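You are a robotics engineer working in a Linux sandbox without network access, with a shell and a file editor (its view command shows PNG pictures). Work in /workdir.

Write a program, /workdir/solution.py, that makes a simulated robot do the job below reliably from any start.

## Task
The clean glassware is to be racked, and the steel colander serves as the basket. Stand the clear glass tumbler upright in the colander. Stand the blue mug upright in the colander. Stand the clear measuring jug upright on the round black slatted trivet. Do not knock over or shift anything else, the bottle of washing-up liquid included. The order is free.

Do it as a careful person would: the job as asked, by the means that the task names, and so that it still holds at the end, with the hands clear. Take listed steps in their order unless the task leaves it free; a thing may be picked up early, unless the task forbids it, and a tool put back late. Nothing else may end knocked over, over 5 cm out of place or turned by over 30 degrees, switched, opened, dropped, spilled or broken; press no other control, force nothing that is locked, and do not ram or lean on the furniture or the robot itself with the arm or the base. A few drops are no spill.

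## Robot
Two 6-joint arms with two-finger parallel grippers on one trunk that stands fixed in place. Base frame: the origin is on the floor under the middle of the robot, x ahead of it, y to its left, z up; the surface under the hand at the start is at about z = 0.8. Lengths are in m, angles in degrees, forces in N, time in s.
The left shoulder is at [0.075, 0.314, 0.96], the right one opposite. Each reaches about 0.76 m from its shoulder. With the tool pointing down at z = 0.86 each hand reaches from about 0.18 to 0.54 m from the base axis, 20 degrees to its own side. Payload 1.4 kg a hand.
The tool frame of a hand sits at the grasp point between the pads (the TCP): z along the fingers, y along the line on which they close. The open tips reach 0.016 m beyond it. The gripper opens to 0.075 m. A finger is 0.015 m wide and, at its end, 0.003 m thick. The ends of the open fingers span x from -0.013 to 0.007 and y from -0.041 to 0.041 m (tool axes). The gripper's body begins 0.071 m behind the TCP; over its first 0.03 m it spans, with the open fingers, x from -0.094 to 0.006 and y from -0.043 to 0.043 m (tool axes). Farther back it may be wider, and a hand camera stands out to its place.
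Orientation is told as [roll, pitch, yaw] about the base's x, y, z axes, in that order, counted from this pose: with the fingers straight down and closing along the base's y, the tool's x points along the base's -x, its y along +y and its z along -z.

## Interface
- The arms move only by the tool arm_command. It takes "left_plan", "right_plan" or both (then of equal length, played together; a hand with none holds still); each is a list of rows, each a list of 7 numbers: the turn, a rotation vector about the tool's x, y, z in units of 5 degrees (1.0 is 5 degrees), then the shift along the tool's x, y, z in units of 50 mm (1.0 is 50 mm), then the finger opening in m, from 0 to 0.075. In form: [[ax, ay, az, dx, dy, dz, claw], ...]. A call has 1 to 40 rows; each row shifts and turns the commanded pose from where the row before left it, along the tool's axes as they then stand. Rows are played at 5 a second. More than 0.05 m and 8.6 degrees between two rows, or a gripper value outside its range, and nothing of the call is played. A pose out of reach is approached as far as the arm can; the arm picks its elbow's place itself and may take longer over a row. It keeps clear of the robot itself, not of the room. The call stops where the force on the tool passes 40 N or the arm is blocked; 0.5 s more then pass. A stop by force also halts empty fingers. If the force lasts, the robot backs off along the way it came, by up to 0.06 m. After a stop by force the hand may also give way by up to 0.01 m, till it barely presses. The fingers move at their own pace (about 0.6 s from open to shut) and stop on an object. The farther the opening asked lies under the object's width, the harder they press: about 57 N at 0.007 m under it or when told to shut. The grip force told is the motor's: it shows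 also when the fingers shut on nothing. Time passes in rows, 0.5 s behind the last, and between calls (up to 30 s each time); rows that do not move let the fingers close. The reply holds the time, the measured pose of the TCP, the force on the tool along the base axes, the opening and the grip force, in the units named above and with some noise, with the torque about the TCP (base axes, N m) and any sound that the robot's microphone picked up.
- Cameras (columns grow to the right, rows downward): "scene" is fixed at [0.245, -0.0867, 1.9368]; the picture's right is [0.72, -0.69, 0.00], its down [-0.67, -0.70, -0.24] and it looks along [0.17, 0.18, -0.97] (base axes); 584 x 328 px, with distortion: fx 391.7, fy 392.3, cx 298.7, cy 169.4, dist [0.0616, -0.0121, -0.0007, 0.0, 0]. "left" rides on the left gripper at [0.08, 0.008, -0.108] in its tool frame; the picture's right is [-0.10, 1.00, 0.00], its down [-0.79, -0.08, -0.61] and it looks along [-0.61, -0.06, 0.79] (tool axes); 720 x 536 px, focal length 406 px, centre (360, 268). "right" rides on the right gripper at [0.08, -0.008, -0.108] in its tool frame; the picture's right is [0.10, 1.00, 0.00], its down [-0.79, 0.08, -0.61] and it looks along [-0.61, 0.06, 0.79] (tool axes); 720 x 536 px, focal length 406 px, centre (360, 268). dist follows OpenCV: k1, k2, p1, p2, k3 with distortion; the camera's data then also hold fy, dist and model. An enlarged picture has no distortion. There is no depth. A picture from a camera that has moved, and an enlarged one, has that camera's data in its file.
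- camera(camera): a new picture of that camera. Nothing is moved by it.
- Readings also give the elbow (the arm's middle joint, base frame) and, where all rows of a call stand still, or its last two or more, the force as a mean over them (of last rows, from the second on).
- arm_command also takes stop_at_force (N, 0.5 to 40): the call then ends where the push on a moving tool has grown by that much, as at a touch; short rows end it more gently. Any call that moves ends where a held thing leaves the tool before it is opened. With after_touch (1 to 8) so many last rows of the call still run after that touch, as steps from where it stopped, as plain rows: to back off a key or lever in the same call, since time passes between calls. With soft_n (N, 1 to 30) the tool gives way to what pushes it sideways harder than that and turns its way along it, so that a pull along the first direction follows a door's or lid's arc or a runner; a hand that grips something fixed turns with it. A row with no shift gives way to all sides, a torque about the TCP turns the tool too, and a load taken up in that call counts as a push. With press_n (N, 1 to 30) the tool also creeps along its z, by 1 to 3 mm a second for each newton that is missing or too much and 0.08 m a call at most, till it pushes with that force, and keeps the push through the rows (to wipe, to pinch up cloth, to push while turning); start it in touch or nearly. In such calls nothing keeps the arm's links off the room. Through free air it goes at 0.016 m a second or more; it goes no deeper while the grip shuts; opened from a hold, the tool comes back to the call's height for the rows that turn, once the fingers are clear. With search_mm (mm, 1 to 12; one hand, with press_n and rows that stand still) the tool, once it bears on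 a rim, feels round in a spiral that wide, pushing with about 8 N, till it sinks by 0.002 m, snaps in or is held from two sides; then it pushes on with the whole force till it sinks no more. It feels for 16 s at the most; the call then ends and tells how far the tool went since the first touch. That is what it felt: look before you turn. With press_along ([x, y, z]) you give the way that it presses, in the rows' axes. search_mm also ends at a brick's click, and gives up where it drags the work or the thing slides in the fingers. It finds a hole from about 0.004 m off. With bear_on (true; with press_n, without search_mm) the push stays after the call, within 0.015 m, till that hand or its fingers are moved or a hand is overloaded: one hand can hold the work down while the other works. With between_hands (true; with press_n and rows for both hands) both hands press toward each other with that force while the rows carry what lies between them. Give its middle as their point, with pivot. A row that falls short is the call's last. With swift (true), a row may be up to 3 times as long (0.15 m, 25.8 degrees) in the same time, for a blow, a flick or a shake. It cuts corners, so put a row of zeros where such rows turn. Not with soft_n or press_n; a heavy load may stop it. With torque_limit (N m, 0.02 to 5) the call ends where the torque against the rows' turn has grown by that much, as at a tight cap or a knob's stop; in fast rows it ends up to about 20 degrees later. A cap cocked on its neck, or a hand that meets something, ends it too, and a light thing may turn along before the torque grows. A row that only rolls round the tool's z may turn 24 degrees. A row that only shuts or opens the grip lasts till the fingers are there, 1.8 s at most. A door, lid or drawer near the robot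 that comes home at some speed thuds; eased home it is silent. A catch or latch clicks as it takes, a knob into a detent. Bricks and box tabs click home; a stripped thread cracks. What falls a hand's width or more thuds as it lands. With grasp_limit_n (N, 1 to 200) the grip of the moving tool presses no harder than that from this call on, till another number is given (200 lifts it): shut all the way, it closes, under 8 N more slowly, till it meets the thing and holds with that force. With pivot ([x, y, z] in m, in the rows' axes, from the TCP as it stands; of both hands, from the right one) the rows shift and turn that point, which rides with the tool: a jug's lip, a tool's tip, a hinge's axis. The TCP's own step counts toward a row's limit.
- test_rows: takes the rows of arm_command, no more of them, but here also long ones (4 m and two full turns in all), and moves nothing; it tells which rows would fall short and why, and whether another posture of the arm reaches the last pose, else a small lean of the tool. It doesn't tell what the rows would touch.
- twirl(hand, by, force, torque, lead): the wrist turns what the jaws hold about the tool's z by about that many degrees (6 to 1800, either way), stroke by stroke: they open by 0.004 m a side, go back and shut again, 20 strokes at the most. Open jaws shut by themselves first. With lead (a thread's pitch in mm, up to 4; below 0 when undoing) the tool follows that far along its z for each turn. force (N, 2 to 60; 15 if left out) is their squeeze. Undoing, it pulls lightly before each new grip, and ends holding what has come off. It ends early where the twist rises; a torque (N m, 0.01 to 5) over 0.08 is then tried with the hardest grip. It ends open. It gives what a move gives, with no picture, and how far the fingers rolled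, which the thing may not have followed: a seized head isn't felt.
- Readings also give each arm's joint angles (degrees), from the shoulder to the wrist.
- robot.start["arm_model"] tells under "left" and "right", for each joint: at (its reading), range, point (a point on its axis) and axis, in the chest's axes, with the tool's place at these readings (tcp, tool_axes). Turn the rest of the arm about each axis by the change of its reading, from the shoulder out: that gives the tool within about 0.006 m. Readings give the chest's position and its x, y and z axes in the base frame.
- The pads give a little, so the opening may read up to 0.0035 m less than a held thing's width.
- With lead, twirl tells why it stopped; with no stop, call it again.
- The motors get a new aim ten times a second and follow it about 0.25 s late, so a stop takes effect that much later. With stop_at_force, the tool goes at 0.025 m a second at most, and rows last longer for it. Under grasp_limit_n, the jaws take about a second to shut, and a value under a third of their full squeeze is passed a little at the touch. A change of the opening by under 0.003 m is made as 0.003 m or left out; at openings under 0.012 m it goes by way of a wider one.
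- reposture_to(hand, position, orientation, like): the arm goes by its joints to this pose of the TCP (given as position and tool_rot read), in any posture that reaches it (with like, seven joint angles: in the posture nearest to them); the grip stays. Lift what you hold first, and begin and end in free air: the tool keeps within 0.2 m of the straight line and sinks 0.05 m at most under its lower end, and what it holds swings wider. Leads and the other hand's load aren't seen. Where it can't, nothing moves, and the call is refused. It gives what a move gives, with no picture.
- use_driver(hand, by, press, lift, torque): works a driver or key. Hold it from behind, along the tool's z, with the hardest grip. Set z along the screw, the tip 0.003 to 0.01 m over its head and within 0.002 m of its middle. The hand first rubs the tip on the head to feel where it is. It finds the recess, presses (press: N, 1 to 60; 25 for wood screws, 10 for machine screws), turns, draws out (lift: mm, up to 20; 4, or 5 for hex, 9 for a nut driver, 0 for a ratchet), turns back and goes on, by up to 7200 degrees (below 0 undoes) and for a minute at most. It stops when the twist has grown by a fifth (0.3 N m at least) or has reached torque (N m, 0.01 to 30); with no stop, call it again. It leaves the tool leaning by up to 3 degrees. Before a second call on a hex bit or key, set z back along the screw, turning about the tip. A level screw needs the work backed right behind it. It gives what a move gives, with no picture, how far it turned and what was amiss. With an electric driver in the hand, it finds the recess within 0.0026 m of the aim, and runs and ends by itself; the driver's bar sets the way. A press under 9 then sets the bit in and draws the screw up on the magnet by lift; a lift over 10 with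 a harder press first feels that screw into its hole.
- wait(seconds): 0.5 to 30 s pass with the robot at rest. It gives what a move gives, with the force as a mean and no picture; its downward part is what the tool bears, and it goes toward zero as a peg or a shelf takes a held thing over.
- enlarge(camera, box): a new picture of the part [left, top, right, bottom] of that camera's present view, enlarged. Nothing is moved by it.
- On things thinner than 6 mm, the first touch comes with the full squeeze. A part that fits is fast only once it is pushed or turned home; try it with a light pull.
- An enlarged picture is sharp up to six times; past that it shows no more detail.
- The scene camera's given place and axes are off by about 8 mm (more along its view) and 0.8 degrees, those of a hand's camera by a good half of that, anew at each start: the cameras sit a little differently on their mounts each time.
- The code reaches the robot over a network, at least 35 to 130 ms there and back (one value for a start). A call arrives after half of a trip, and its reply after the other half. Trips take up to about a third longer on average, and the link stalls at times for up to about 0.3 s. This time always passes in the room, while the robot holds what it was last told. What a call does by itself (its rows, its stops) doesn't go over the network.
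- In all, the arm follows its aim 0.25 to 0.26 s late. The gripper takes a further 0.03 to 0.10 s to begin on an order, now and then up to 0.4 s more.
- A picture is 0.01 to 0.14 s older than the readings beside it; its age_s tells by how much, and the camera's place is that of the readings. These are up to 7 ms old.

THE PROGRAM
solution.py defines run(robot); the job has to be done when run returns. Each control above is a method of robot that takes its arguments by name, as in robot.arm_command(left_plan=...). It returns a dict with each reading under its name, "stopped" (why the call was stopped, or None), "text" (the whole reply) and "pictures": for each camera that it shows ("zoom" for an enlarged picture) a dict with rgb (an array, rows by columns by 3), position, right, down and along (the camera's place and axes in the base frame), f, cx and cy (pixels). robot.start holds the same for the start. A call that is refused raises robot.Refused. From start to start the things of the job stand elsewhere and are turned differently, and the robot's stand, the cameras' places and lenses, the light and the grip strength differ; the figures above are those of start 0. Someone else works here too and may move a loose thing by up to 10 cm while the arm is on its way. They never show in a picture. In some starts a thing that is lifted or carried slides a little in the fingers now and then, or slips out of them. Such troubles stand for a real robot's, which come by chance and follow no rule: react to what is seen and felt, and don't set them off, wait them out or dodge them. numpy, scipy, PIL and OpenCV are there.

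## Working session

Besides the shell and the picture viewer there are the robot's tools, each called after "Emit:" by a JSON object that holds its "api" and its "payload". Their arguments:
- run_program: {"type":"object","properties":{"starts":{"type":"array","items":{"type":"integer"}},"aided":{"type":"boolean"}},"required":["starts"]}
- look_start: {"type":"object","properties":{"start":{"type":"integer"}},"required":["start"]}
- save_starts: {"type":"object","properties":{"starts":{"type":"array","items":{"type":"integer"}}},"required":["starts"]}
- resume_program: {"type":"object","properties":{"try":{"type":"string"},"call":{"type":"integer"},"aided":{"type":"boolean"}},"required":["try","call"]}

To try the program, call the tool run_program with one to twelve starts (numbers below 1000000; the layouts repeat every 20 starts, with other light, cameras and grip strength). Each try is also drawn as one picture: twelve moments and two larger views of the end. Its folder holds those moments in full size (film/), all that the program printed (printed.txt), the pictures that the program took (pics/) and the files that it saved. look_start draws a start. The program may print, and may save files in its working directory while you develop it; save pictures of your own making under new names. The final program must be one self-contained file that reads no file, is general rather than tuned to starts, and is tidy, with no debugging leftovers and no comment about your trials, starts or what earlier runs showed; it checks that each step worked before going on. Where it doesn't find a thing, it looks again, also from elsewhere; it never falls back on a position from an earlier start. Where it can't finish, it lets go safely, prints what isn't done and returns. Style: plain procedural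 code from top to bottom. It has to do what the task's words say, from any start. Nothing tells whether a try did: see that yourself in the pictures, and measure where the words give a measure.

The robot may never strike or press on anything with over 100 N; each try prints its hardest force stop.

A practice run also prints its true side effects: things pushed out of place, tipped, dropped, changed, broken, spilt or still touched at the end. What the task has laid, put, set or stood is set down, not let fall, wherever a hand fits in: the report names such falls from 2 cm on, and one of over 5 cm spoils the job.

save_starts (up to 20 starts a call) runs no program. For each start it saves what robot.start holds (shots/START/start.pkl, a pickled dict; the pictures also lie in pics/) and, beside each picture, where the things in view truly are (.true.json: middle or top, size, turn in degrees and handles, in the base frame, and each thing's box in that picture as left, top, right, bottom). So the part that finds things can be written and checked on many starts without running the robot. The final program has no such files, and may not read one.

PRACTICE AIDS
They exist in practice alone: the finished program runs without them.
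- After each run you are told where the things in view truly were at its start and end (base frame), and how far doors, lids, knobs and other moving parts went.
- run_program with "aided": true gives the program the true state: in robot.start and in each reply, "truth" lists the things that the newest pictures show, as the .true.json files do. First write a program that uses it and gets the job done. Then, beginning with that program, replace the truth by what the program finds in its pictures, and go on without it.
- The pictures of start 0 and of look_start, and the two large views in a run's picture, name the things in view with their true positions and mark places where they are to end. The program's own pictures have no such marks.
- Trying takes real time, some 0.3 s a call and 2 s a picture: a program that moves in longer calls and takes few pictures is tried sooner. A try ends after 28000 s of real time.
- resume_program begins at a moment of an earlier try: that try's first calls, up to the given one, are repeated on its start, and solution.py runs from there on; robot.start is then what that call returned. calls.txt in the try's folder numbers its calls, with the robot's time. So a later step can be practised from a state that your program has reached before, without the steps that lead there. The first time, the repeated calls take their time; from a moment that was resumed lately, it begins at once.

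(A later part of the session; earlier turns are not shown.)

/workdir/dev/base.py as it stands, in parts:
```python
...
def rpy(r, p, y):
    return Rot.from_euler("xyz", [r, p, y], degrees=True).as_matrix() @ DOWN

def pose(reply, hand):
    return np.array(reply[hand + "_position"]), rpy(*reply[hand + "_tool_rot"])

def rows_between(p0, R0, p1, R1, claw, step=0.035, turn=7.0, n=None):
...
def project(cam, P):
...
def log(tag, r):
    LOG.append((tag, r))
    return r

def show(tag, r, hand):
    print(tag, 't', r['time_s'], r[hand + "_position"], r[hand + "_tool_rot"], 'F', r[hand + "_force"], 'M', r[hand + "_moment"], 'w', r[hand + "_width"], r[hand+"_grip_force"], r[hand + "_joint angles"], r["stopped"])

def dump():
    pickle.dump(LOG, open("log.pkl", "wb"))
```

```bash
cd /workdir; ls runs/* runs/002_start0/*/; cut -c1-420 runs/002_start0/printed.txt; cat runs/002_start0/calls.txt | cut -c1-200
```

```text
runs/002_start0:
calls.txt
film
film.png
log.pkl
pics
printed.txt
solution.py

runs/002_start0/film/:
00_0s.png
01_7s.png
02_7s.png
03_8s.png
04_8s.png
05_14s.png
06_14s.png
07_20s.png
08_20s.png
09_27s.png
10_27s.png
11_31s.png

runs/002_start0/pics/:
000_left.json
000_left.png
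000_right.json
000_right.png
000_scene.json
000_scene.png
008_scene.json
008_scene.png
009_zoom.json
009_zoom.png
010_zoom.json
010_zoom.png
011_zoom.json
011_zoom.png
012_zoom.json
012_zoom.png
013_zoom.json
013_zoom.png
015_left.json
015_left.png
017_left.json
017_left.png
020_left.json
020_left.png
024_left.json
024_left.png
026_left.json
026_left.png
027_right.json
027_right.png
030_left.json
030_left.png
032_left.json
032_left.png
[{'name': 'tumbler', 'centre': [0.553, 0.335, 0.846], 'size': [0.08, 0.078, 0.092], 'yaw': 161.0, 'tilt': 0, 'foot_top_z': [0.8, 0.892]}, {'name': 'colander', 'centre': [0.443, 0.043, 0.862], 'size': [0.3, 0.236, 0.125], 'yaw': 173.0, 'tilt': 0, 'foot_top_z': [0.8, 0.925], 'handles': [[0.297, 0.062, 0.921], [0.589, 0.024, 0.921]]}, {'name': 'mug', 'centre': [0.391, 0.348, 0.847], 'size': [0.116, 0.078, 0.095], 'yaw':
cmd left [0.2961 0.5629 1.022 ] [-0.2  0.  -0.5] []
    t 1.4 [0.2966, 0.5625, 1.0067] [0.1, -0.3, -0.5] F [-1.3, -3.5, -2.5] M [0.03, -0.07, 0.07] w 0.0751 0.0 [-43.1, 26.0, 0.0, 66.4, 87.4, 89.9, -43.6] None
cmd right [ 0.498  -0.3023  1.0179] [-0.3 -0.6 -0.5] []
    t 2.5 [0.4981, -0.3024, 0.9356] [-0.4, -1.6, -0.6] F [7.9, -0.3, 2.4] M [0.03, 0.07, 0.04] w 0.0751 0.1 [-0.2, 52.5, 0.0, 38.3, 87.5, 90.4, 0.4] None
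time_s: 2.5
left_position: [0.2967, 0.5626, 1.0068]
left_tool_rot: [0.1, -0.3, -0.5]
left_force: [-1.2, -3.2, -2.4]
left_moment: [0.0, -0.08, 0.03]
left_width: 0.0751
left_grip_force: 0.0
left_joint angles: [-43.1, 26.0, 0.0, 66.4, 87.4, 89.9, -43.6]
left_elbow: [0.159, 0.3929, 1.1971]
right_position: [0.4981, -0.3024, 0.9356]
right_tool_rot: [-0.4, -1.6, -0.6]
right_force: [7.9, -0.3, 2.4]
right_moment: [0.03, 0.07, 0.04]
right_width: 0.0751
right_grip_force: 0.1
right_joint angles: [-0.2, 52.5, 0.0, 38.3, 87.5, 90.4, 0.4]
right_elbow: [0.29, -0.3011, 1.1211]
right hand out of reach, approached as far as the arm can: row 2 (row 2: joint 4 at its end (1 is at the shoulder); short by 0.018 m and 0.0 degrees)
right joints allow a turn about the tool's z of: [120.0, -120.0]
chest position: [0.0002, -0.0001, 0.9598]
chest axes: [[1.0, 0.0, 0.0], [0.0, 1.0, 0.0], [0.0, 0.0, 1.0]]
{'stopped': None, 'time_s': 2.5, 'left_position': [0.2967, 0.5626, 1.0068], 'left_tool_rot': [0.1, -0.3, -0.5], 'left_force': [-1.2, -3.2, -2.4], 'left_moment': [0.0, -0.08, 0.03], 'left_width': 0.0751, 'left_grip_force': 0.0, 'left_joint angles': [-43.1, 26.0, 0.0, 66.4, 87.4, 89.9, -43.6], 'left_elbow': [0.159, 0.3929, 1.1971], 'right_position': [0.4981, -0.3024, 0.9356], 'right_tool_rot': [-0.4, -1.6, -0.6], 'righ
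cmd right [ 0.498  -0.3023  1.0179] [-0.3 -0.6 -0.5] []
    t 3.3 [0.4974, -0.3025, 0.9343] [-0.3, -1.3, -0.6] F [-0.3, -0.6, 1.4] M [0.05, 0.01, -0.01] w 0.0751 0.1 [-0.2, 52.6, 0.0, 38.6, 87.5, 90.4, 0.4] None
cmd right [ 0.498  -0.3023  1.0179] [-0.3 -0.6 -0.5] []
    t 4.1 [0.4974, -0.3025, 0.9342] [-0.3, -1.3, -0.6] F [1.2, -0.8, 1.0] M [0.02, 0.03, 0.0] w 0.0751 0.0 [-0.2, 52.6, 0.0, 38.6, 87.5, 90.4, 0.4] None
cmd right [ 0.25 -0.52  1.02] [  0.   0. -45.] []
    t 6.7 [0.2471, -0.5206, 0.9308] [-0.1, 0.3, -45.1] F [3.2, -3.3, 0.0] M [0.0, 0.07, -0.07] w 0.0751 0.0 [-49.0, 14.5, 0.0, 99.5, 66.2, 90.1, -4.0] None
cmd right [ 0.25 -0.52  1.02] [  0.   0. -45.] []
    t 7.5 [0.2467, -0.5208, 0.9307] [-0.1, 0.3, -45.1] F [2.2, -1.8, 0.3] M [-0.04, 0.06, -0.03] w 0.0751 0.1 [-49.1, 14.5, 0.0, 99.5, 66.3, 90.1, -4.0] None
taken ['stopped', 'text', 'taken', 'truth', 'pictures']
2.74 times; it has an f, cx and cy of its own {'position': array([ 0.245 , -0.0867,  1.9368]), 'right': array([ 0.7241, -0.6897,  0.    ]), 'down': array([-0.6688, -0.7021, -0.2445]), 'along': array([ 0.1686,  0.177 , -0.9697]), 'f': 1071.4, 'cx': 242.0, 'cy': 126.6, 'age_s': 0.073, 'rgb': (327, 584, 3)}
5.90 times; it has an f, cx and cy of its own {'position': array([ 0.245 , -0.0867,  1.9368]), 'right': array([ 0.7241, -0.6897,  0.    ]), 'down': array([-0.6688, -0.7021, -0.2445]), 'along': array([ 0.1686,  0.177 , -0.9697]), 'f': 2310.6, 'cx': 425.3, 'cy': 623.5, 'age_s': 0.106, 'rgb': (327, 584, 3)}
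5.87 times; it has an f, cx and cy of its own {'position': array([ 0.245 , -0.0867,  1.9368]), 'right': array([ 0.7241, -0.6897,  0.    ]), 'down': array([-0.6688, -0.7021, -0.2445]), 'along': array([ 0.1686,  0.177 , -0.9697]), 'f': 2300.4, 'cx': 682.3, 'cy': 434.5, 'age_s': 0.063, 'rgb': (327, 584, 3)}
3.67 times; it has an f, cx and cy of its own {'position': array([ 0.245 , -0.0867,  1.9368]), 'right': array([ 0.7241, -0.6897,  0.    ]), 'down': array([-0.6688, -0.7021, -0.2445]), 'along': array([ 0.1686,  0.177 , -0.9697]), 'f': 1437.8, 'cx': -58.7, 'cy': -180.6, 'age_s': 0.086, 'rgb': (327, 584, 3)}
3.65 times; it has an f, cx and cy of its own {'position': array([ 0.245 , -0.0867,  1.9368]), 'right': array([ 0.7241, -0.6897,  0.    ]), 'down': array([-0.6688, -0.7021, -0.2445]), 'along': array([ 0.1686,  0.177 , -0.9697]), 'f': 1431.2, 'cx': -118.8, 'cy': 223.0, 'age_s': 0.11, 'rgb': (327, 584, 3)}
cmd left [0.42 0.34 1.02] [0. 0. 0.] []
    t 10.2 [0.4071, 0.3671, 1.0056] [0.2, -1.6, -0.1] F [-1.2, 0.1, 0.6] M [-0.06, -0.12, -0.02] w 0.0751 0.1 [-9.8, 27.9, 0.0, 63.6, 86.9, 89.9, -9.9] None
cmd left [0.533 0.335 0.98 ] [  0. -10.   0.] []
    t 11.7 [0.5142, 0.3641, 0.9664] [0.8, -10.6, -0.5] F [-12.1, -0.9, -4.5] M [0.03, -0.04, -0.04] w 0.0751 0.1 [-7.5, 48.1, 0.0, 38.4, 82.8, 89.3, -7.9] None
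cmd left [0.403 0.073 1.   ] [  0.   0. -35.] []
    t 14.2 [0.3874, 0.0967, 0.9851] [0.4, -1.7, -35.3] F [-2.4, 2.2, -2.0] M [-0.06, -0.09, -0.06] w 0.0751 0.0 [32.3, 36.1, 0.0, 55.4, 86.8, 90.3, -3.0] None
cmd left [0.4  0.12 1.12] [ -0. -50. -90.] []
    t 17.1 [0.3791, 0.1464, 1.1038] [1.4, -49.3, -91.0] F [-7.3, -1.9, -5.7] M [0.09, -0.01, 0.07] w 0.0751 0.0 [10.1, 11.8, 0.0, 68.8, 87.0, 41.9, -74.7] None
cmd right [ 0.42 -0.2   1.08] [  0. -45.   0.] []
    t 19.9 [0.413, -0.2022, 0.9882] [0.4, -44.3, -0.4] F [-3.3, -3.5, -3.1] M [0.11, 0.04, 0.06] w 0.0751 0.1 [19.9, -7.7, 0.0, 118.1, 27.0, 103.6, 14.8] None
cmd right [ 0.4  -0.15  1.02] [ 0.  0. 90.] []
    t 23.6 [0.3976, -0.1501, 0.9325] [-0.2, -0.5, 89.3] F [-4.9, -2.5, -1.3] M [0.07, -0.06, -0.03] w 0.0751 0.1 [29.7, 26.2, 0.0, 82.9, 70.4, 89.7, -59.6] None
cmd right [ 0.4  -0.2   1.02] [0. 0. 0.] []
    t 27.0 [0.3982, -0.1983, 0.9287] [-0.2, 0.5, 0.5] F [7.1, 1.1, 1.0] M [0.07, 0.06, 0.08] w 0.0751 0.1 [15.0, 28.7, 0.0, 80.3, 71.5, 90.1, 14.5] None
cmd right [ 0.4  -0.25  1.02] [  0.   0. -90.] []
    t 30.3 [0.3986, -0.2486, 0.9288] [-0.4, -0.1, -89.4] F [4.6, 0.9, 0.6] M [0.03, 0.04, 0.06] w 0.0751 0.1 [1.3, 16.0, 0.0, 98.0, 66.5, 90.1, 90.7] None
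{'stopped': None, 'text': 'right hand would fall short: row 1 (row 1: joint 4 at its end (1 is at the shoulder); short by 0.361 m and 0.0 degrees; no clear posture reaches the last pose from here)', 'right hand would fall short': 'row 1 (row 1: joint 4 at its end (1 is at the shoulder); short by 0.361 m and 0.0 degrees; no clear posture reaches the last pose from here)', 'truth': [{'name': 'tumbler', 'centre': [0.553
1 1.4 s arm_command
2 2.5 s arm_command
3 3.3 s arm_command
4 4.1 s arm_command
5 6.7 s arm_command
6 7.5 s arm_command
7 7.6 s camera
8 7.7 s enlarge
9 7.8 s enlarge
10 7.8 s enlarge
11 7.9 s enlarge
12 8.0 s enlarge
13 10.2 s arm_command
14 10.3 s camera
15 11.7 s arm_command
16 11.8 s camera
17 14.2 s arm_command
18 14.3 s camera
19 17.1 s arm_command
20 19.9 s arm_command
21 20.0 s camera
22 23.6 s arm_command
23 23.7 s camera
24 23.8 s camera
25 27.0 s arm_command
26 27.1 s camera
27 30.3 s arm_command
28 30.4 s camera
29 30.5 s test_rows
```

View /workdir/runs/002_start0/film.png

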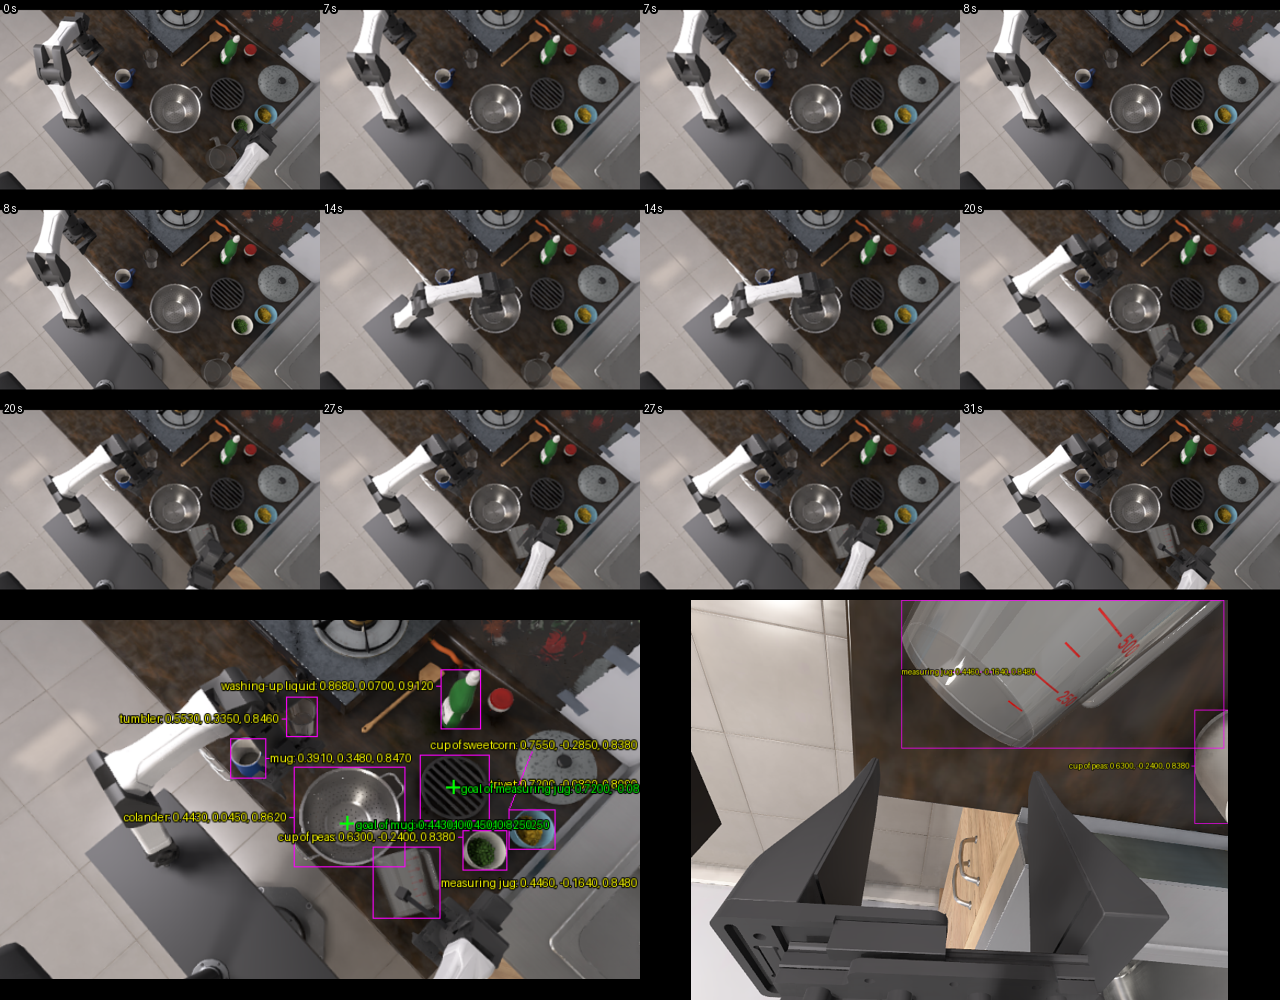

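```bash
cd /workdir; cat > dev/mont.py <<'EOF'
import sys
from PIL import Image, ImageDraw
def mont(files, out, cols=2, scale=1.0, gamma=1.0):
    ims=[Image.open(f).convert('RGB') if isinstance(f,str) else Image.fromarray(f) for f in files]
    ims=[i.resize((int(i.width*scale),int(i.height*scale)),Image.LANCZOS) for i in ims]
    w=max(i.width for i in ims);h=max(i.height for i in ims)
    M=Image.new('RGB',(w*cols,h*((len(ims)+cols-1)//cols)))
    for k,i in enumerate(ims):
        if gamma!=1: i=i.point(lambda v:int(255*(v/255)**gamma))
        if isinstance(files[k],str): ImageDraw.Draw(i).text((3,3),files[k][-40:],fill=(255,255,0))
        M.paste(i,((k%cols)*w,(k//cols)*h))
    M.save(out)
if __name__=='__main__':
    mont(sys.argv[5:],sys.argv[1],int(sys.argv[2]),float(sys.argv[3]),float(sys.argv[4]))
EOF
P=runs/002_start0/pics; python3 dev/mont.py /tmp/a.png 2 1.4 0.7 $P/009_zoom.png $P/010_zoom.png $P/011_zoom.png $P/012_zoom.png $P/013_zoom.png; python3 dev/mont.py /tmp/b.png 2 1 0.8 $P/015_left.png $P/017_left.png $P/020_left.png $P/024_left.png $P/030_left.png $P/032_left.png
```

```text
(no output)
```

View /tmp/a.png

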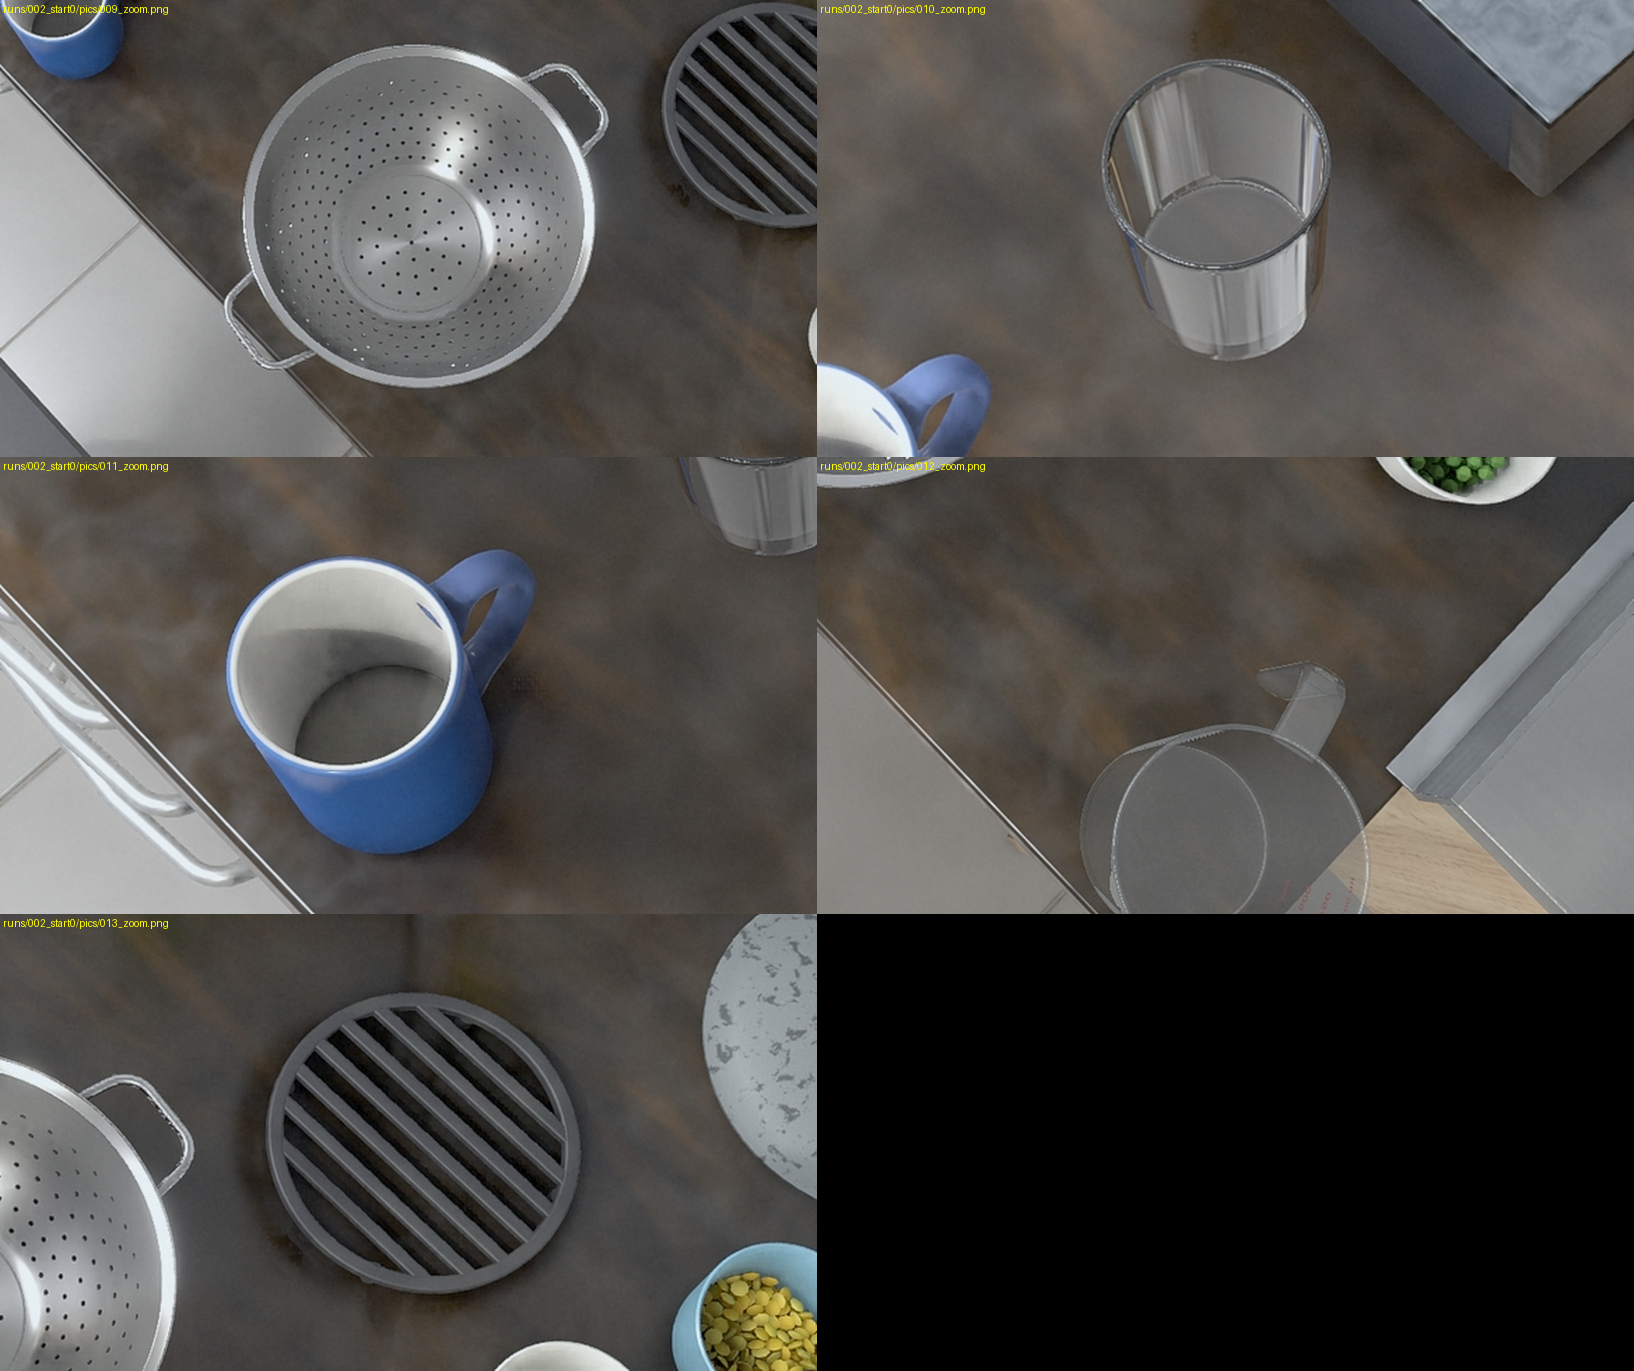

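View /tmp/b.png

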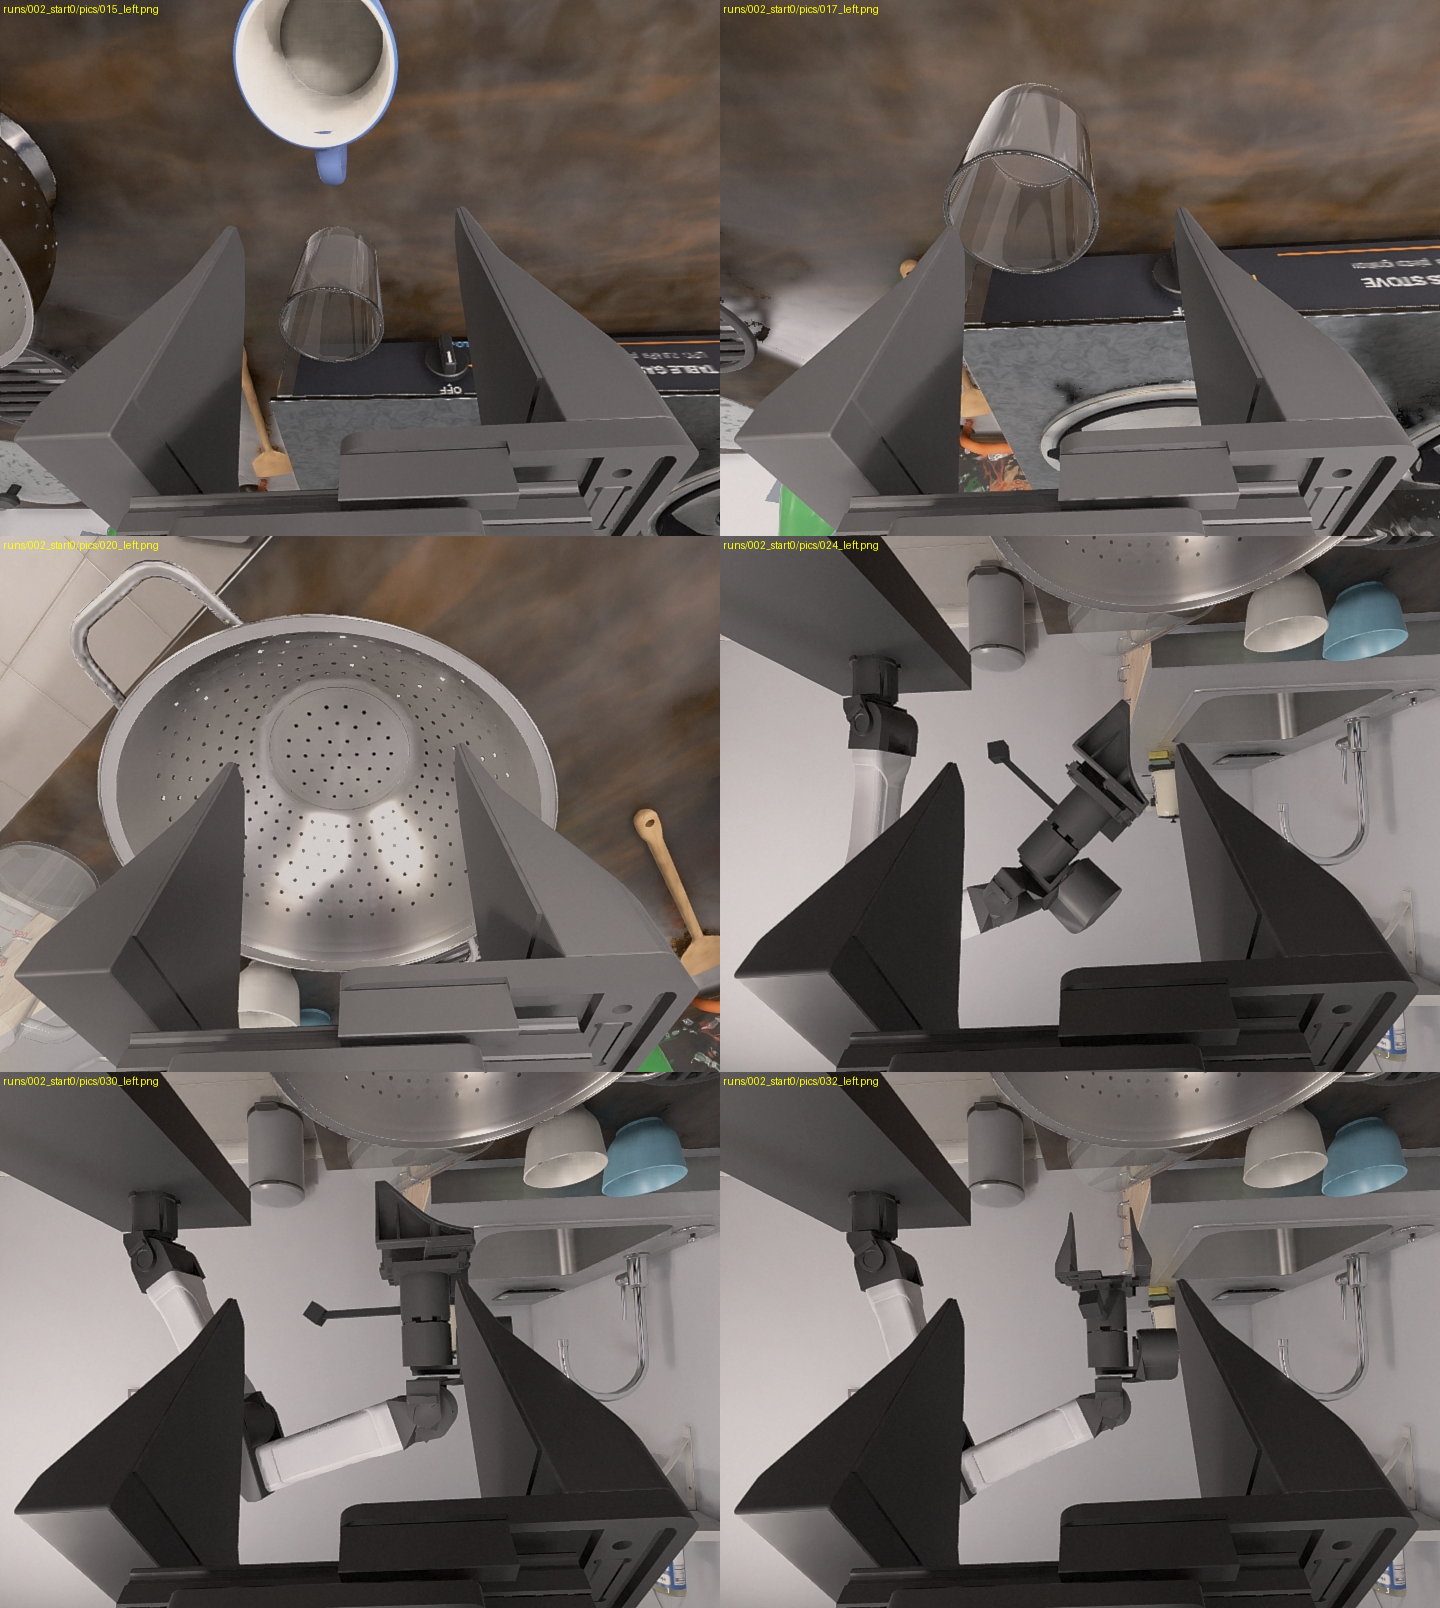

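```bash
cd /workdir; cat > dev/kin.py <<'EOF'

UPPER, FORE, FORE_BEND, WRIST, HAND, CRANK = 0.264, 0.2522, 13.75, 0.074, 0.1663, 0.044
MOUNT = {"left": np.array([0.06, 0.3, 0.96]), "right": np.array([0.06, -0.3, 0.96])}

def joints(hand, p, R):
    Q = p - CRANK * R[:, 0] - HAND * R[:, 2] - MOUNT[hand]
    az = np.arctan2(Q[1], Q[0])
    e, n = np.array([np.cos(az), np.sin(az), 0]), np.array([-np.sin(az), np.cos(az), 0])
    pitch = np.arctan2(R[:, 2] @ e, R[2, 2]) % (2 * np.pi)
    r, h = Q @ e - 0.02 - WRIST * np.sin(pitch), Q[2] - WRIST * np.cos(pitch)
    c = (r * r + h * h - UPPER ** 2 - FORE ** 2) / (2 * UPPER * FORE)
    if abs(c) > 1:
        return None
    bend = np.arccos(c)
    sh = np.arctan2(r, h) - np.arctan2(FORE * np.sin(bend), UPPER + FORE * np.cos(bend))
    yaw = np.arcsin(R[:, 2] @ n)
    ax = np.cos(pitch) * e - np.sin(pitch) * np.array([0, 0, 1.0])
    roll = np.arctan2(np.cross(ax, R[:, 0]) @ R[:, 2], ax @ R[:, 0])
    az, sh, bend, pitch, yaw, roll = np.degrees([az, sh, bend, pitch, yaw, roll])
    return np.array([az, sh, bend + FORE_BEND, pitch - sh - bend - FORE_BEND, 90 - yaw, roll])
EOF
cat dev/base.py dev/kin.py > dev/lib.py
python3 - <<'EOF'
import sys; sys.path.insert(0,'dev')
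from lib import *
L=pickle.load(open('runs/002_start0/log.pkl','rb'))
for tag,r in L:
    if tag in('mv','start'):
        for h in('left','right'):
            print(h,joints(h,*pose(r,h)).round(1),r[h+'_joint angles'])
        print([ (t['centre'],t['tilt']) for t in r['truth'] if t['name']=='measuring jug'], [ (k,v) for k,v in r.items() if 'reach' in k])
print('max z by r, tilt')
for tilt in (0,10,20,30,40,45,50,60,70,80,90):
    out=[]
    for r in np.arange(0.2,0.78,0.04):
        zs=[z for z in np.arange(0.82,1.3,0.005) if (q:=joints('right',np.array([0.06+r,-0.3,z]),rpy(0,-tilt,0))) is not None and abs(q[3])<86 and q[2]<173]
        out.append(f'{r:.2f}:{min(zs):.2f}-{max(zs):.2f}' if zs else '-')
    print(tilt,' '.join(out))
EOF
python3 -c "import mujoco" ; python3 -c "import matplotlib"; which gcc g++ cc
```

```text
left [43.2 27.7 92.5 59.9 90.1 43.7] [-43.2, 27.6, 0.0, 92.6, 59.9, 89.9, -43.7]
right [-0.2 51.8 53.1 74.6 90.3  0.3] [-0.2, 51.8, 0.0, 53.0, 74.6, 90.3, 0.3]
[([0.437, -0.254, 0.872], 0)] []
left [43.1 26.  66.4 87.4 90.1 43.6] [-43.1, 26.0, 0.0, 66.4, 87.4, 89.9, -43.6]
right [-0.3 51.8 53.1 74.6 90.3  0.3] [-0.2, 51.8, 0.0, 53.0, 74.6, 90.4, 0.3]
[([0.437, -0.254, 0.872], 0)] [('left hand out of reach, approached as far as the arm can', 'row 4 (row 4: joint 4 at its end (1 is at the shoulder); short by 0.013 m and 0.0 degrees)')]
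left [43.1 26.  66.3 87.4 90.1 43.6] [-43.1, 26.0, 0.0, 66.4, 87.4, 89.9, -43.6]
right [-0.2 52.6 38.2 87.6 90.4  0.4] [-0.2, 52.5, 0.0, 38.3, 87.5, 90.4, 0.4]
[([0.437, -0.254, 0.872], 0)] [('right hand out of reach, approached as far as the arm can', 'row 2 (row 2: joint 4 at its end (1 is at the shoulder); short by 0.018 m and 0.0 degrees)')]
left [43.1 26.  66.3 87.4 90.1 43.6] [-43.1, 26.0, 0.0, 66.4, 87.4, 89.9, -43.6]
right [-0.2 52.7 38.4 87.7 90.3  0.4] [-0.2, 52.6, 0.0, 38.6, 87.5, 90.4, 0.4]
[([0.437, -0.254, 0.872], 0)] []
left [43.1 26.  66.3 87.4 90.1 43.6] [-43.1, 26.0, 0.0, 66.4, 87.4, 89.9, -43.6]
right [-0.2 52.7 38.4 87.6 90.3  0.4] [-0.2, 52.6, 0.0, 38.6, 87.5, 90.4, 0.4]
[([0.437, -0.254, 0.872], 0)] []
left [43.1 26.  66.3 87.3 90.1 43.6] [-43.1, 26.0, 0.0, 66.3, 87.4, 89.9, -43.6]
right [-49.   14.5  99.4  66.3  90.1  -3.9] [-49.0, 14.5, 0.0, 99.5, 66.2, 90.1, -4.0]
[([0.384, -0.289, 0.872], 0)] []
left [43.1 26.  66.3 87.4 90.1 43.6] [-43.1, 26.0, 0.0, 66.3, 87.4, 89.9, -43.6]
right [-49.1  14.5  99.5  66.3  90.1  -4. ] [-49.1, 14.5, 0.0, 99.5, 66.3, 90.1, -4.0]
[([0.384, -0.289, 0.872], 0)] []
left [ 9.8 27.9 63.5 86.9 90.1  9.9] [-9.8, 27.9, 0.0, 63.6, 86.9, 89.9, -9.9]
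right [-49.1  14.5  99.5  66.3  90.1  -4. ] [-49.1, 14.5, 0.0, 99.5, 66.3, 90.1, -4.0]
[([0.384, -0.289, 0.872], 0)] [('left hand out of reach, approached as far as the arm can', 'row 8 (row 8: joint 4 at its end (1 is at the shoulder); short by 0.033 m and 0.0 degrees)')]
left [ 7.5 48.  38.7 82.7 90.7  7.9] [-7.5, 48.1, 0.0, 38.4, 82.8, 89.3, -7.9]
right [-49.1  14.5  99.5  66.3  90.1  -4. ] [-49.1, 14.5, 0.0, 99.5, 66.3, 90.1, -4.0]
[([0.384, -0.289, 0.872], 0)] []
left [-32.3  36.1  55.4  86.7  89.7   3. ] [32.3, 36.1, 0.0, 55.4, 86.8, 90.3, -3.0]
right [-49.1  14.5  99.5  66.3  90.1  -4. ] [-49.1, 14.5, 0.0, 99.6, 66.3, 90.1, -4.0]
[([0.384, -0.289, 0.872], 0)] []
left [-10.1  11.8  68.7  87.1 138.1  74.7] [10.1, 11.8, 0.0, 68.8, 87.0, 41.9, -74.7]
right [-49.   14.5  99.5  66.3  90.1  -4. ] [-48.9, 14.5, 0.0, 99.5, 66.3, 90.2, -3.9]
[([0.384, -0.289, 0.872], 0)] []
left [-10.1  11.8  68.7  87.1 138.1  74.7] [10.1, 11.8, 0.0, 68.8, 87.0, 41.9, -74.6]
right [ 19.9  -7.7 118.1  27.  103.6  14.8] [19.9, -7.7, 0.0, 118.1, 27.0, 103.6, 14.8]
[([0.446, -0.164, 0.848], 86)] []
left [-10.1  11.8  68.6  87.1 138.1  74.7] [10.1, 11.8, 0.0, 68.8, 87.0, 41.9, -74.6]
right [ 29.7  26.3  82.8  70.5  89.7 -59.6] [29.7, 26.2, 0.0, 82.9, 70.4, 89.7, -59.6]
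[([0.446, -0.164, 0.848], 86)] []
left [-10.   11.8  68.7  87.  138.1  74.7] [10.1, 11.8, 0.0, 68.7, 87.0, 41.9, -74.6]
right [15.  28.7 80.3 71.5 90.1 14.5] [15.0, 28.7, 0.0, 80.3, 71.5, 90.1, 14.5]
[([0.446, -0.164, 0.848], 86)] []
left [-10.   11.8  68.7  87.  138.1  74.7] [10.0, 11.8, 0.0, 68.7, 87.0, 41.9, -74.6]
right [ 1.3 16.  98.  66.5 90.1 90.7] [1.3, 16.0, 0.0, 98.0, 66.5, 90.1, 90.7]
[([0.446, -0.164, 0.848], 86)] []
max z by r, tilt
0 0.20:0.82-1.03 0.24:0.82-1.03 0.28:0.82-1.02 0.32:0.82-1.01 0.36:0.82-0.99 0.40:0.82-0.96 0.44:0.82-0.91 0.48:0.82-0.82 - - - - - - -
10 0.20:0.82-1.06 0.24:0.82-1.06 0.28:0.82-1.06 0.32:0.82-1.06 0.36:0.82-1.04 0.40:0.82-1.02 0.44:0.82-0.99 0.48:0.82-0.94 0.52:0.82-0.83 - - - - - -
20 0.20:0.82-1.10 0.24:0.82-1.11 0.28:0.82-1.11 0.32:0.82-1.11 0.36:0.82-1.10 0.40:0.82-1.08 0.44:0.82-1.05 0.48:0.82-1.02 0.52:0.82-0.96 0.56:0.82-0.85 - - - - -
30 0.20:0.82-1.14 0.24:0.82-1.15 0.28:0.82-1.15 0.32:0.82-1.15 0.36:0.82-1.15 0.40:0.82-1.13 0.44:0.82-1.11 0.48:0.82-1.08 0.52:0.82-1.03 0.56:0.82-0.97 0.60:0.82-0.86 - - - -
40 0.20:0.82-1.18 0.24:0.82-1.20 0.28:0.82-1.20 0.32:0.82-1.20 0.36:0.82-1.20 0.40:0.82-1.19 0.44:0.82-1.17 0.48:0.82-1.14 0.52:0.82-1.10 0.56:0.82-1.05 0.60:0.82-0.98 0.64:0.82-0.88 - - -
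45 0.20:0.84-1.21 0.24:0.82-1.22 0.28:0.82-1.23 0.32:0.82-1.23 0.36:0.82-1.22 0.40:0.82-1.21 0.44:0.82-1.19 0.48:0.82-1.16 0.52:0.82-1.13 0.56:0.82-1.08 0.60:0.82-1.03 0.64:0.82-0.95 - - -
50 0.20:0.86-1.23 0.24:0.84-1.25 0.28:0.82-1.25 0.32:0.82-1.25 0.36:0.82-1.25 0.40:0.82-1.24 0.44:0.82-1.22 0.48:0.82-1.19 0.52:0.82-1.16 0.56:0.82-1.12 0.60:0.82-1.07 0.64:0.82-1.00 0.68:0.82-0.88 - -
60 0.20:0.90-1.29 0.24:0.89-1.30 0.28:0.86-1.30 0.32:0.82-1.30 0.36:0.82-1.29 0.40:0.82-1.28 0.44:0.82-1.26 0.48:0.82-1.24 0.52:0.82-1.21 0.56:0.82-1.18 0.60:0.82-1.14 0.64:0.82-1.08 0.68:0.82-1.01 0.72:0.82-0.85 -
70 0.20:0.93-1.30 0.24:0.93-1.30 0.28:0.92-1.30 0.32:0.86-1.30 0.36:0.82-1.30 0.40:0.82-1.30 0.44:0.82-1.30 0.48:0.82-1.29 0.52:0.82-1.26 0.56:0.82-1.23 0.60:0.82-1.20 0.64:0.82-1.15 0.68:0.82-1.09 0.72:0.82-1.00 -
80 0.20:0.96-1.30 0.24:0.97-1.30 0.28:0.97-1.30 0.32:0.94-1.30 0.36:0.88-1.30 0.40:0.86-1.30 0.44:0.84-1.30 0.48:0.82-1.30 0.52:0.82-1.30 0.56:0.82-1.29 0.60:0.82-1.25 0.64:0.82-1.21 0.68:0.82-1.16 0.72:0.82-1.09 0.76:0.82-0.95
90 0.20:0.99-1.30 0.24:1.01-1.30 0.28:1.01-1.30 0.32:0.99-1.30 0.36:0.94-1.30 0.40:0.94-1.30 0.44:0.92-1.30 0.48:0.90-1.30 0.52:0.87-1.30 0.56:0.82-1.30 0.60:0.82-1.30 0.64:0.82-1.27 0.68:0.82-1.22 0.72:0.82-1.15 0.76:0.82-1.05Traceback (most recent call last):
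  File "<string>", line 1, in <module>
    import matplotlib
ModuleNotFoundError: No module named 'matplotlib'
which: no gcc in (/usr/local/sbin:/usr/local/bin:/usr/sbin:/usr/bin:/sbin:/bin)
which: no g++ in (/usr/local/sbin:/usr/local/bin:/usr/sbin:/usr/bin:/sbin:/bin)
which: no cc in (/usr/local/sbin:/usr/local/bin:/usr/sbin:/usr/bin:/sbin:/bin)
```

```bash
cd /workdir; python3 -c "import mujoco; print(mujoco.__version__)"; python3 -c "
import importlib.metadata as m
print([(d.name,d.version) for d in m.distributions()])"
```

```text
3.10.0
[('opencv-python-headless', '4.12.0.88'), ('PyOpenGL', '3.1.10'), ('scipy', '1.16.1'), ('pillow', '12.3.0'), ('fsspec', '2024.12.0'), ('numpy', '2.3.5'), ('absl-py', '2.2.2'), ('glfw', '2.10.0'), ('mujoco', '3.10.0'), ('etils', '1.12.0'), ('typing_extensions', '4.15.0'), ('importlib_resources', '6.4.4'), ('zipp', '3.21.0')]
```

```bash
cd /workdir; cat >> dev/kin.py <<'EOF'

def reachable(hand, p, R, spare=2.0):
    q = joints(hand, p, R)
    return q is not None and FORE_BEND + 4 * spare < q[2] < 175 - spare and abs(q[3]) < 87.5 - spare and abs(q[4] - 90) < 87 - spare and abs(q[5]) < 117 - spare and q[1] > -87

NOW = {}

def truth(name):
    return {t['name']: t for t in NOW['truth']}.get(name)

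def tt(name):
    t = truth(name)
    return (name, t['centre'], 'tilt', t['tilt'], 'yaw', t['yaw'], t.get('handles')) if t else (name, None)

def move(robot, hand, way, claw, step=0.035, turn=7.0, tail=0, quiet=False, **k):
    p, R = pose(NOW, hand)
    rows = []
    for p1, R1 in way:
        p1 = np.array(p1, float)
        if not reachable(hand, p1, R1, 0.5):
            print('UNREACHABLE', p1, joints(hand, p1, R1))
        rows += rows_between(p, R, p1, R1, claw, step, turn)
        p, R = p1, R1
    rows += [[0, 0, 0, 0, 0, 0, claw]] * tail
    for i in range(0, len(rows), 40):
        r = log('mv', robot.arm_command(**{hand + '_plan': rows[i:i + 40]}, **k))
        NOW.update(r)
        extra = {a: b for a, b in r.items() if not a.startswith(('left_', 'right_', 'chest')) and a not in ('text', 'truth', 'pictures', 'time_s', 'stopped') and 'allow' not in a}
        if not quiet:
            show(str(np.round(p, 4)), r, hand)
        if extra: print('    ', extra)
        if r['stopped']:
            break
    return r

def facing(az, tilt):
    return rpy(0, -tilt, az)

def azimuth(hand, p):
    return np.degrees(np.arctan2(p[1] - MOUNT[hand][1], p[0] - MOUNT[hand][0]))

def unit(a):
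    return np.array([np.cos(np.radians(a)), np.sin(np.radians(a)), 0.0])

def zoom(robot, P, half, tag='zoom'):
    cam = robot.start['pictures']['scene'] if 'scene' in robot.start['pictures'] else NOW['scene']
    u, v = project(cam, P)
    h = half * cam['f'] / np.linalg.norm(np.array(P) - cam['position'])
    return log(tag, robot.enlarge(camera='scene', box=[int(u - h), int(v - h), int(u + h), int(v + h)]))

def rise(robot, hand):
    p, R = pose(NOW, hand)
    az = azimuth(hand, p)
    way = []
    for dz in (0.04, 0.08, 0.12, 0.15):
        for tilt in range(0, 40, 1):
            R1 = Rot.from_rotvec(-np.radians(tilt) * unit(az + 90)).as_matrix() @ R
            if reachable(hand, p + [0, 0, dz], R1):
                break
        way.append((p + [0, 0, dz], R1))
    move(robot, hand, way, 0.075)
EOF
cat dev/base.py dev/kin.py > dev/lib.py
cat > dev/e2.py <<'EOF'

def run(robot):
    try:
        go(robot)
    finally:
        dump()

def axis(name):
    t = truth(name)
    return np.array(t['centre']) - (0.019 * unit(t['yaw']) if name == 'mug' else 0)

def go(robot):
    NOW.update(log('start', robot.start))
    rise(robot, 'left')
    h = 'left'
    c = np.array(truth('colander')['centre']); c[2] = 0
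    name = 'tumbler'
    a = axis(name); a[2] = 0
    az = azimuth(h, a)
    g = a + 0.038 * unit(az + 90)
    R = facing(az, 30)
    Z = np.array([0, 0, 1.0])
    move(robot, h, [(g + 1.0 * Z, R)], 0.04)
    move(robot, h, [(g + 0.93 * Z, R)], 0.04)
    log('L', robot.camera(camera='left'))
    move(robot, h, [(g + 0.875 * Z, R)], 0.04, step=0.015)
    print(tt(name))
    move(robot, h, [], 0.0, tail=4)
    print(tt(name))
    log('L', robot.camera(camera='left'))
    z0 = NOW['left_position'][2]
    move(robot, h, [(g + 1.03 * Z, R)], 0.0)
    print(tt(name))
    log('L', robot.camera(camera='left'))
    az = azimuth(h, c)
    R = facing(az, 30)
    g = c + 0.038 * unit(az + 90)
    move(robot, h, [(g + 1.03 * Z, R)], 0.0)
    print(tt(name))
    log('L', robot.camera(camera='left'))
    for off in (0, 0.02, 0.03, 0.04, 0.05):
        g = c + (0.038 - off) * unit(az + 90)
        print('OFFSET', off)
        move(robot, h, [(g + (z0 + 0.075) * Z, R)], 0.0)
        move(robot, h, [(g + (z0 + 0.075) * Z, R)], 0.0)
        print(tt(name))
        last = 1
        for i in range(20):
            p, Rn = pose(NOW, h)
            r = move(robot, h, [(p - 0.005 * Z, Rn)], 0.0, quiet=True)
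            print(r['left_position'], r['left_force'], tt(name), tt('colander')[1:4])
            if i > 2 and last - truth(name)['centre'][2] < 0.0015:
                break
            last = truth(name)['centre'][2]
        if off in (0, 0.04):
            log('L', robot.camera(camera='left'))
            zoom(robot, c + 0.88 * Z, 0.14)
        p, Rn = pose(NOW, h)
        move(robot, h, [(p + 0.04 * Z, Rn)], 0.0)
EOF
cat dev/lib.py dev/e2.py > solution.py
```

```text
(no output)
```

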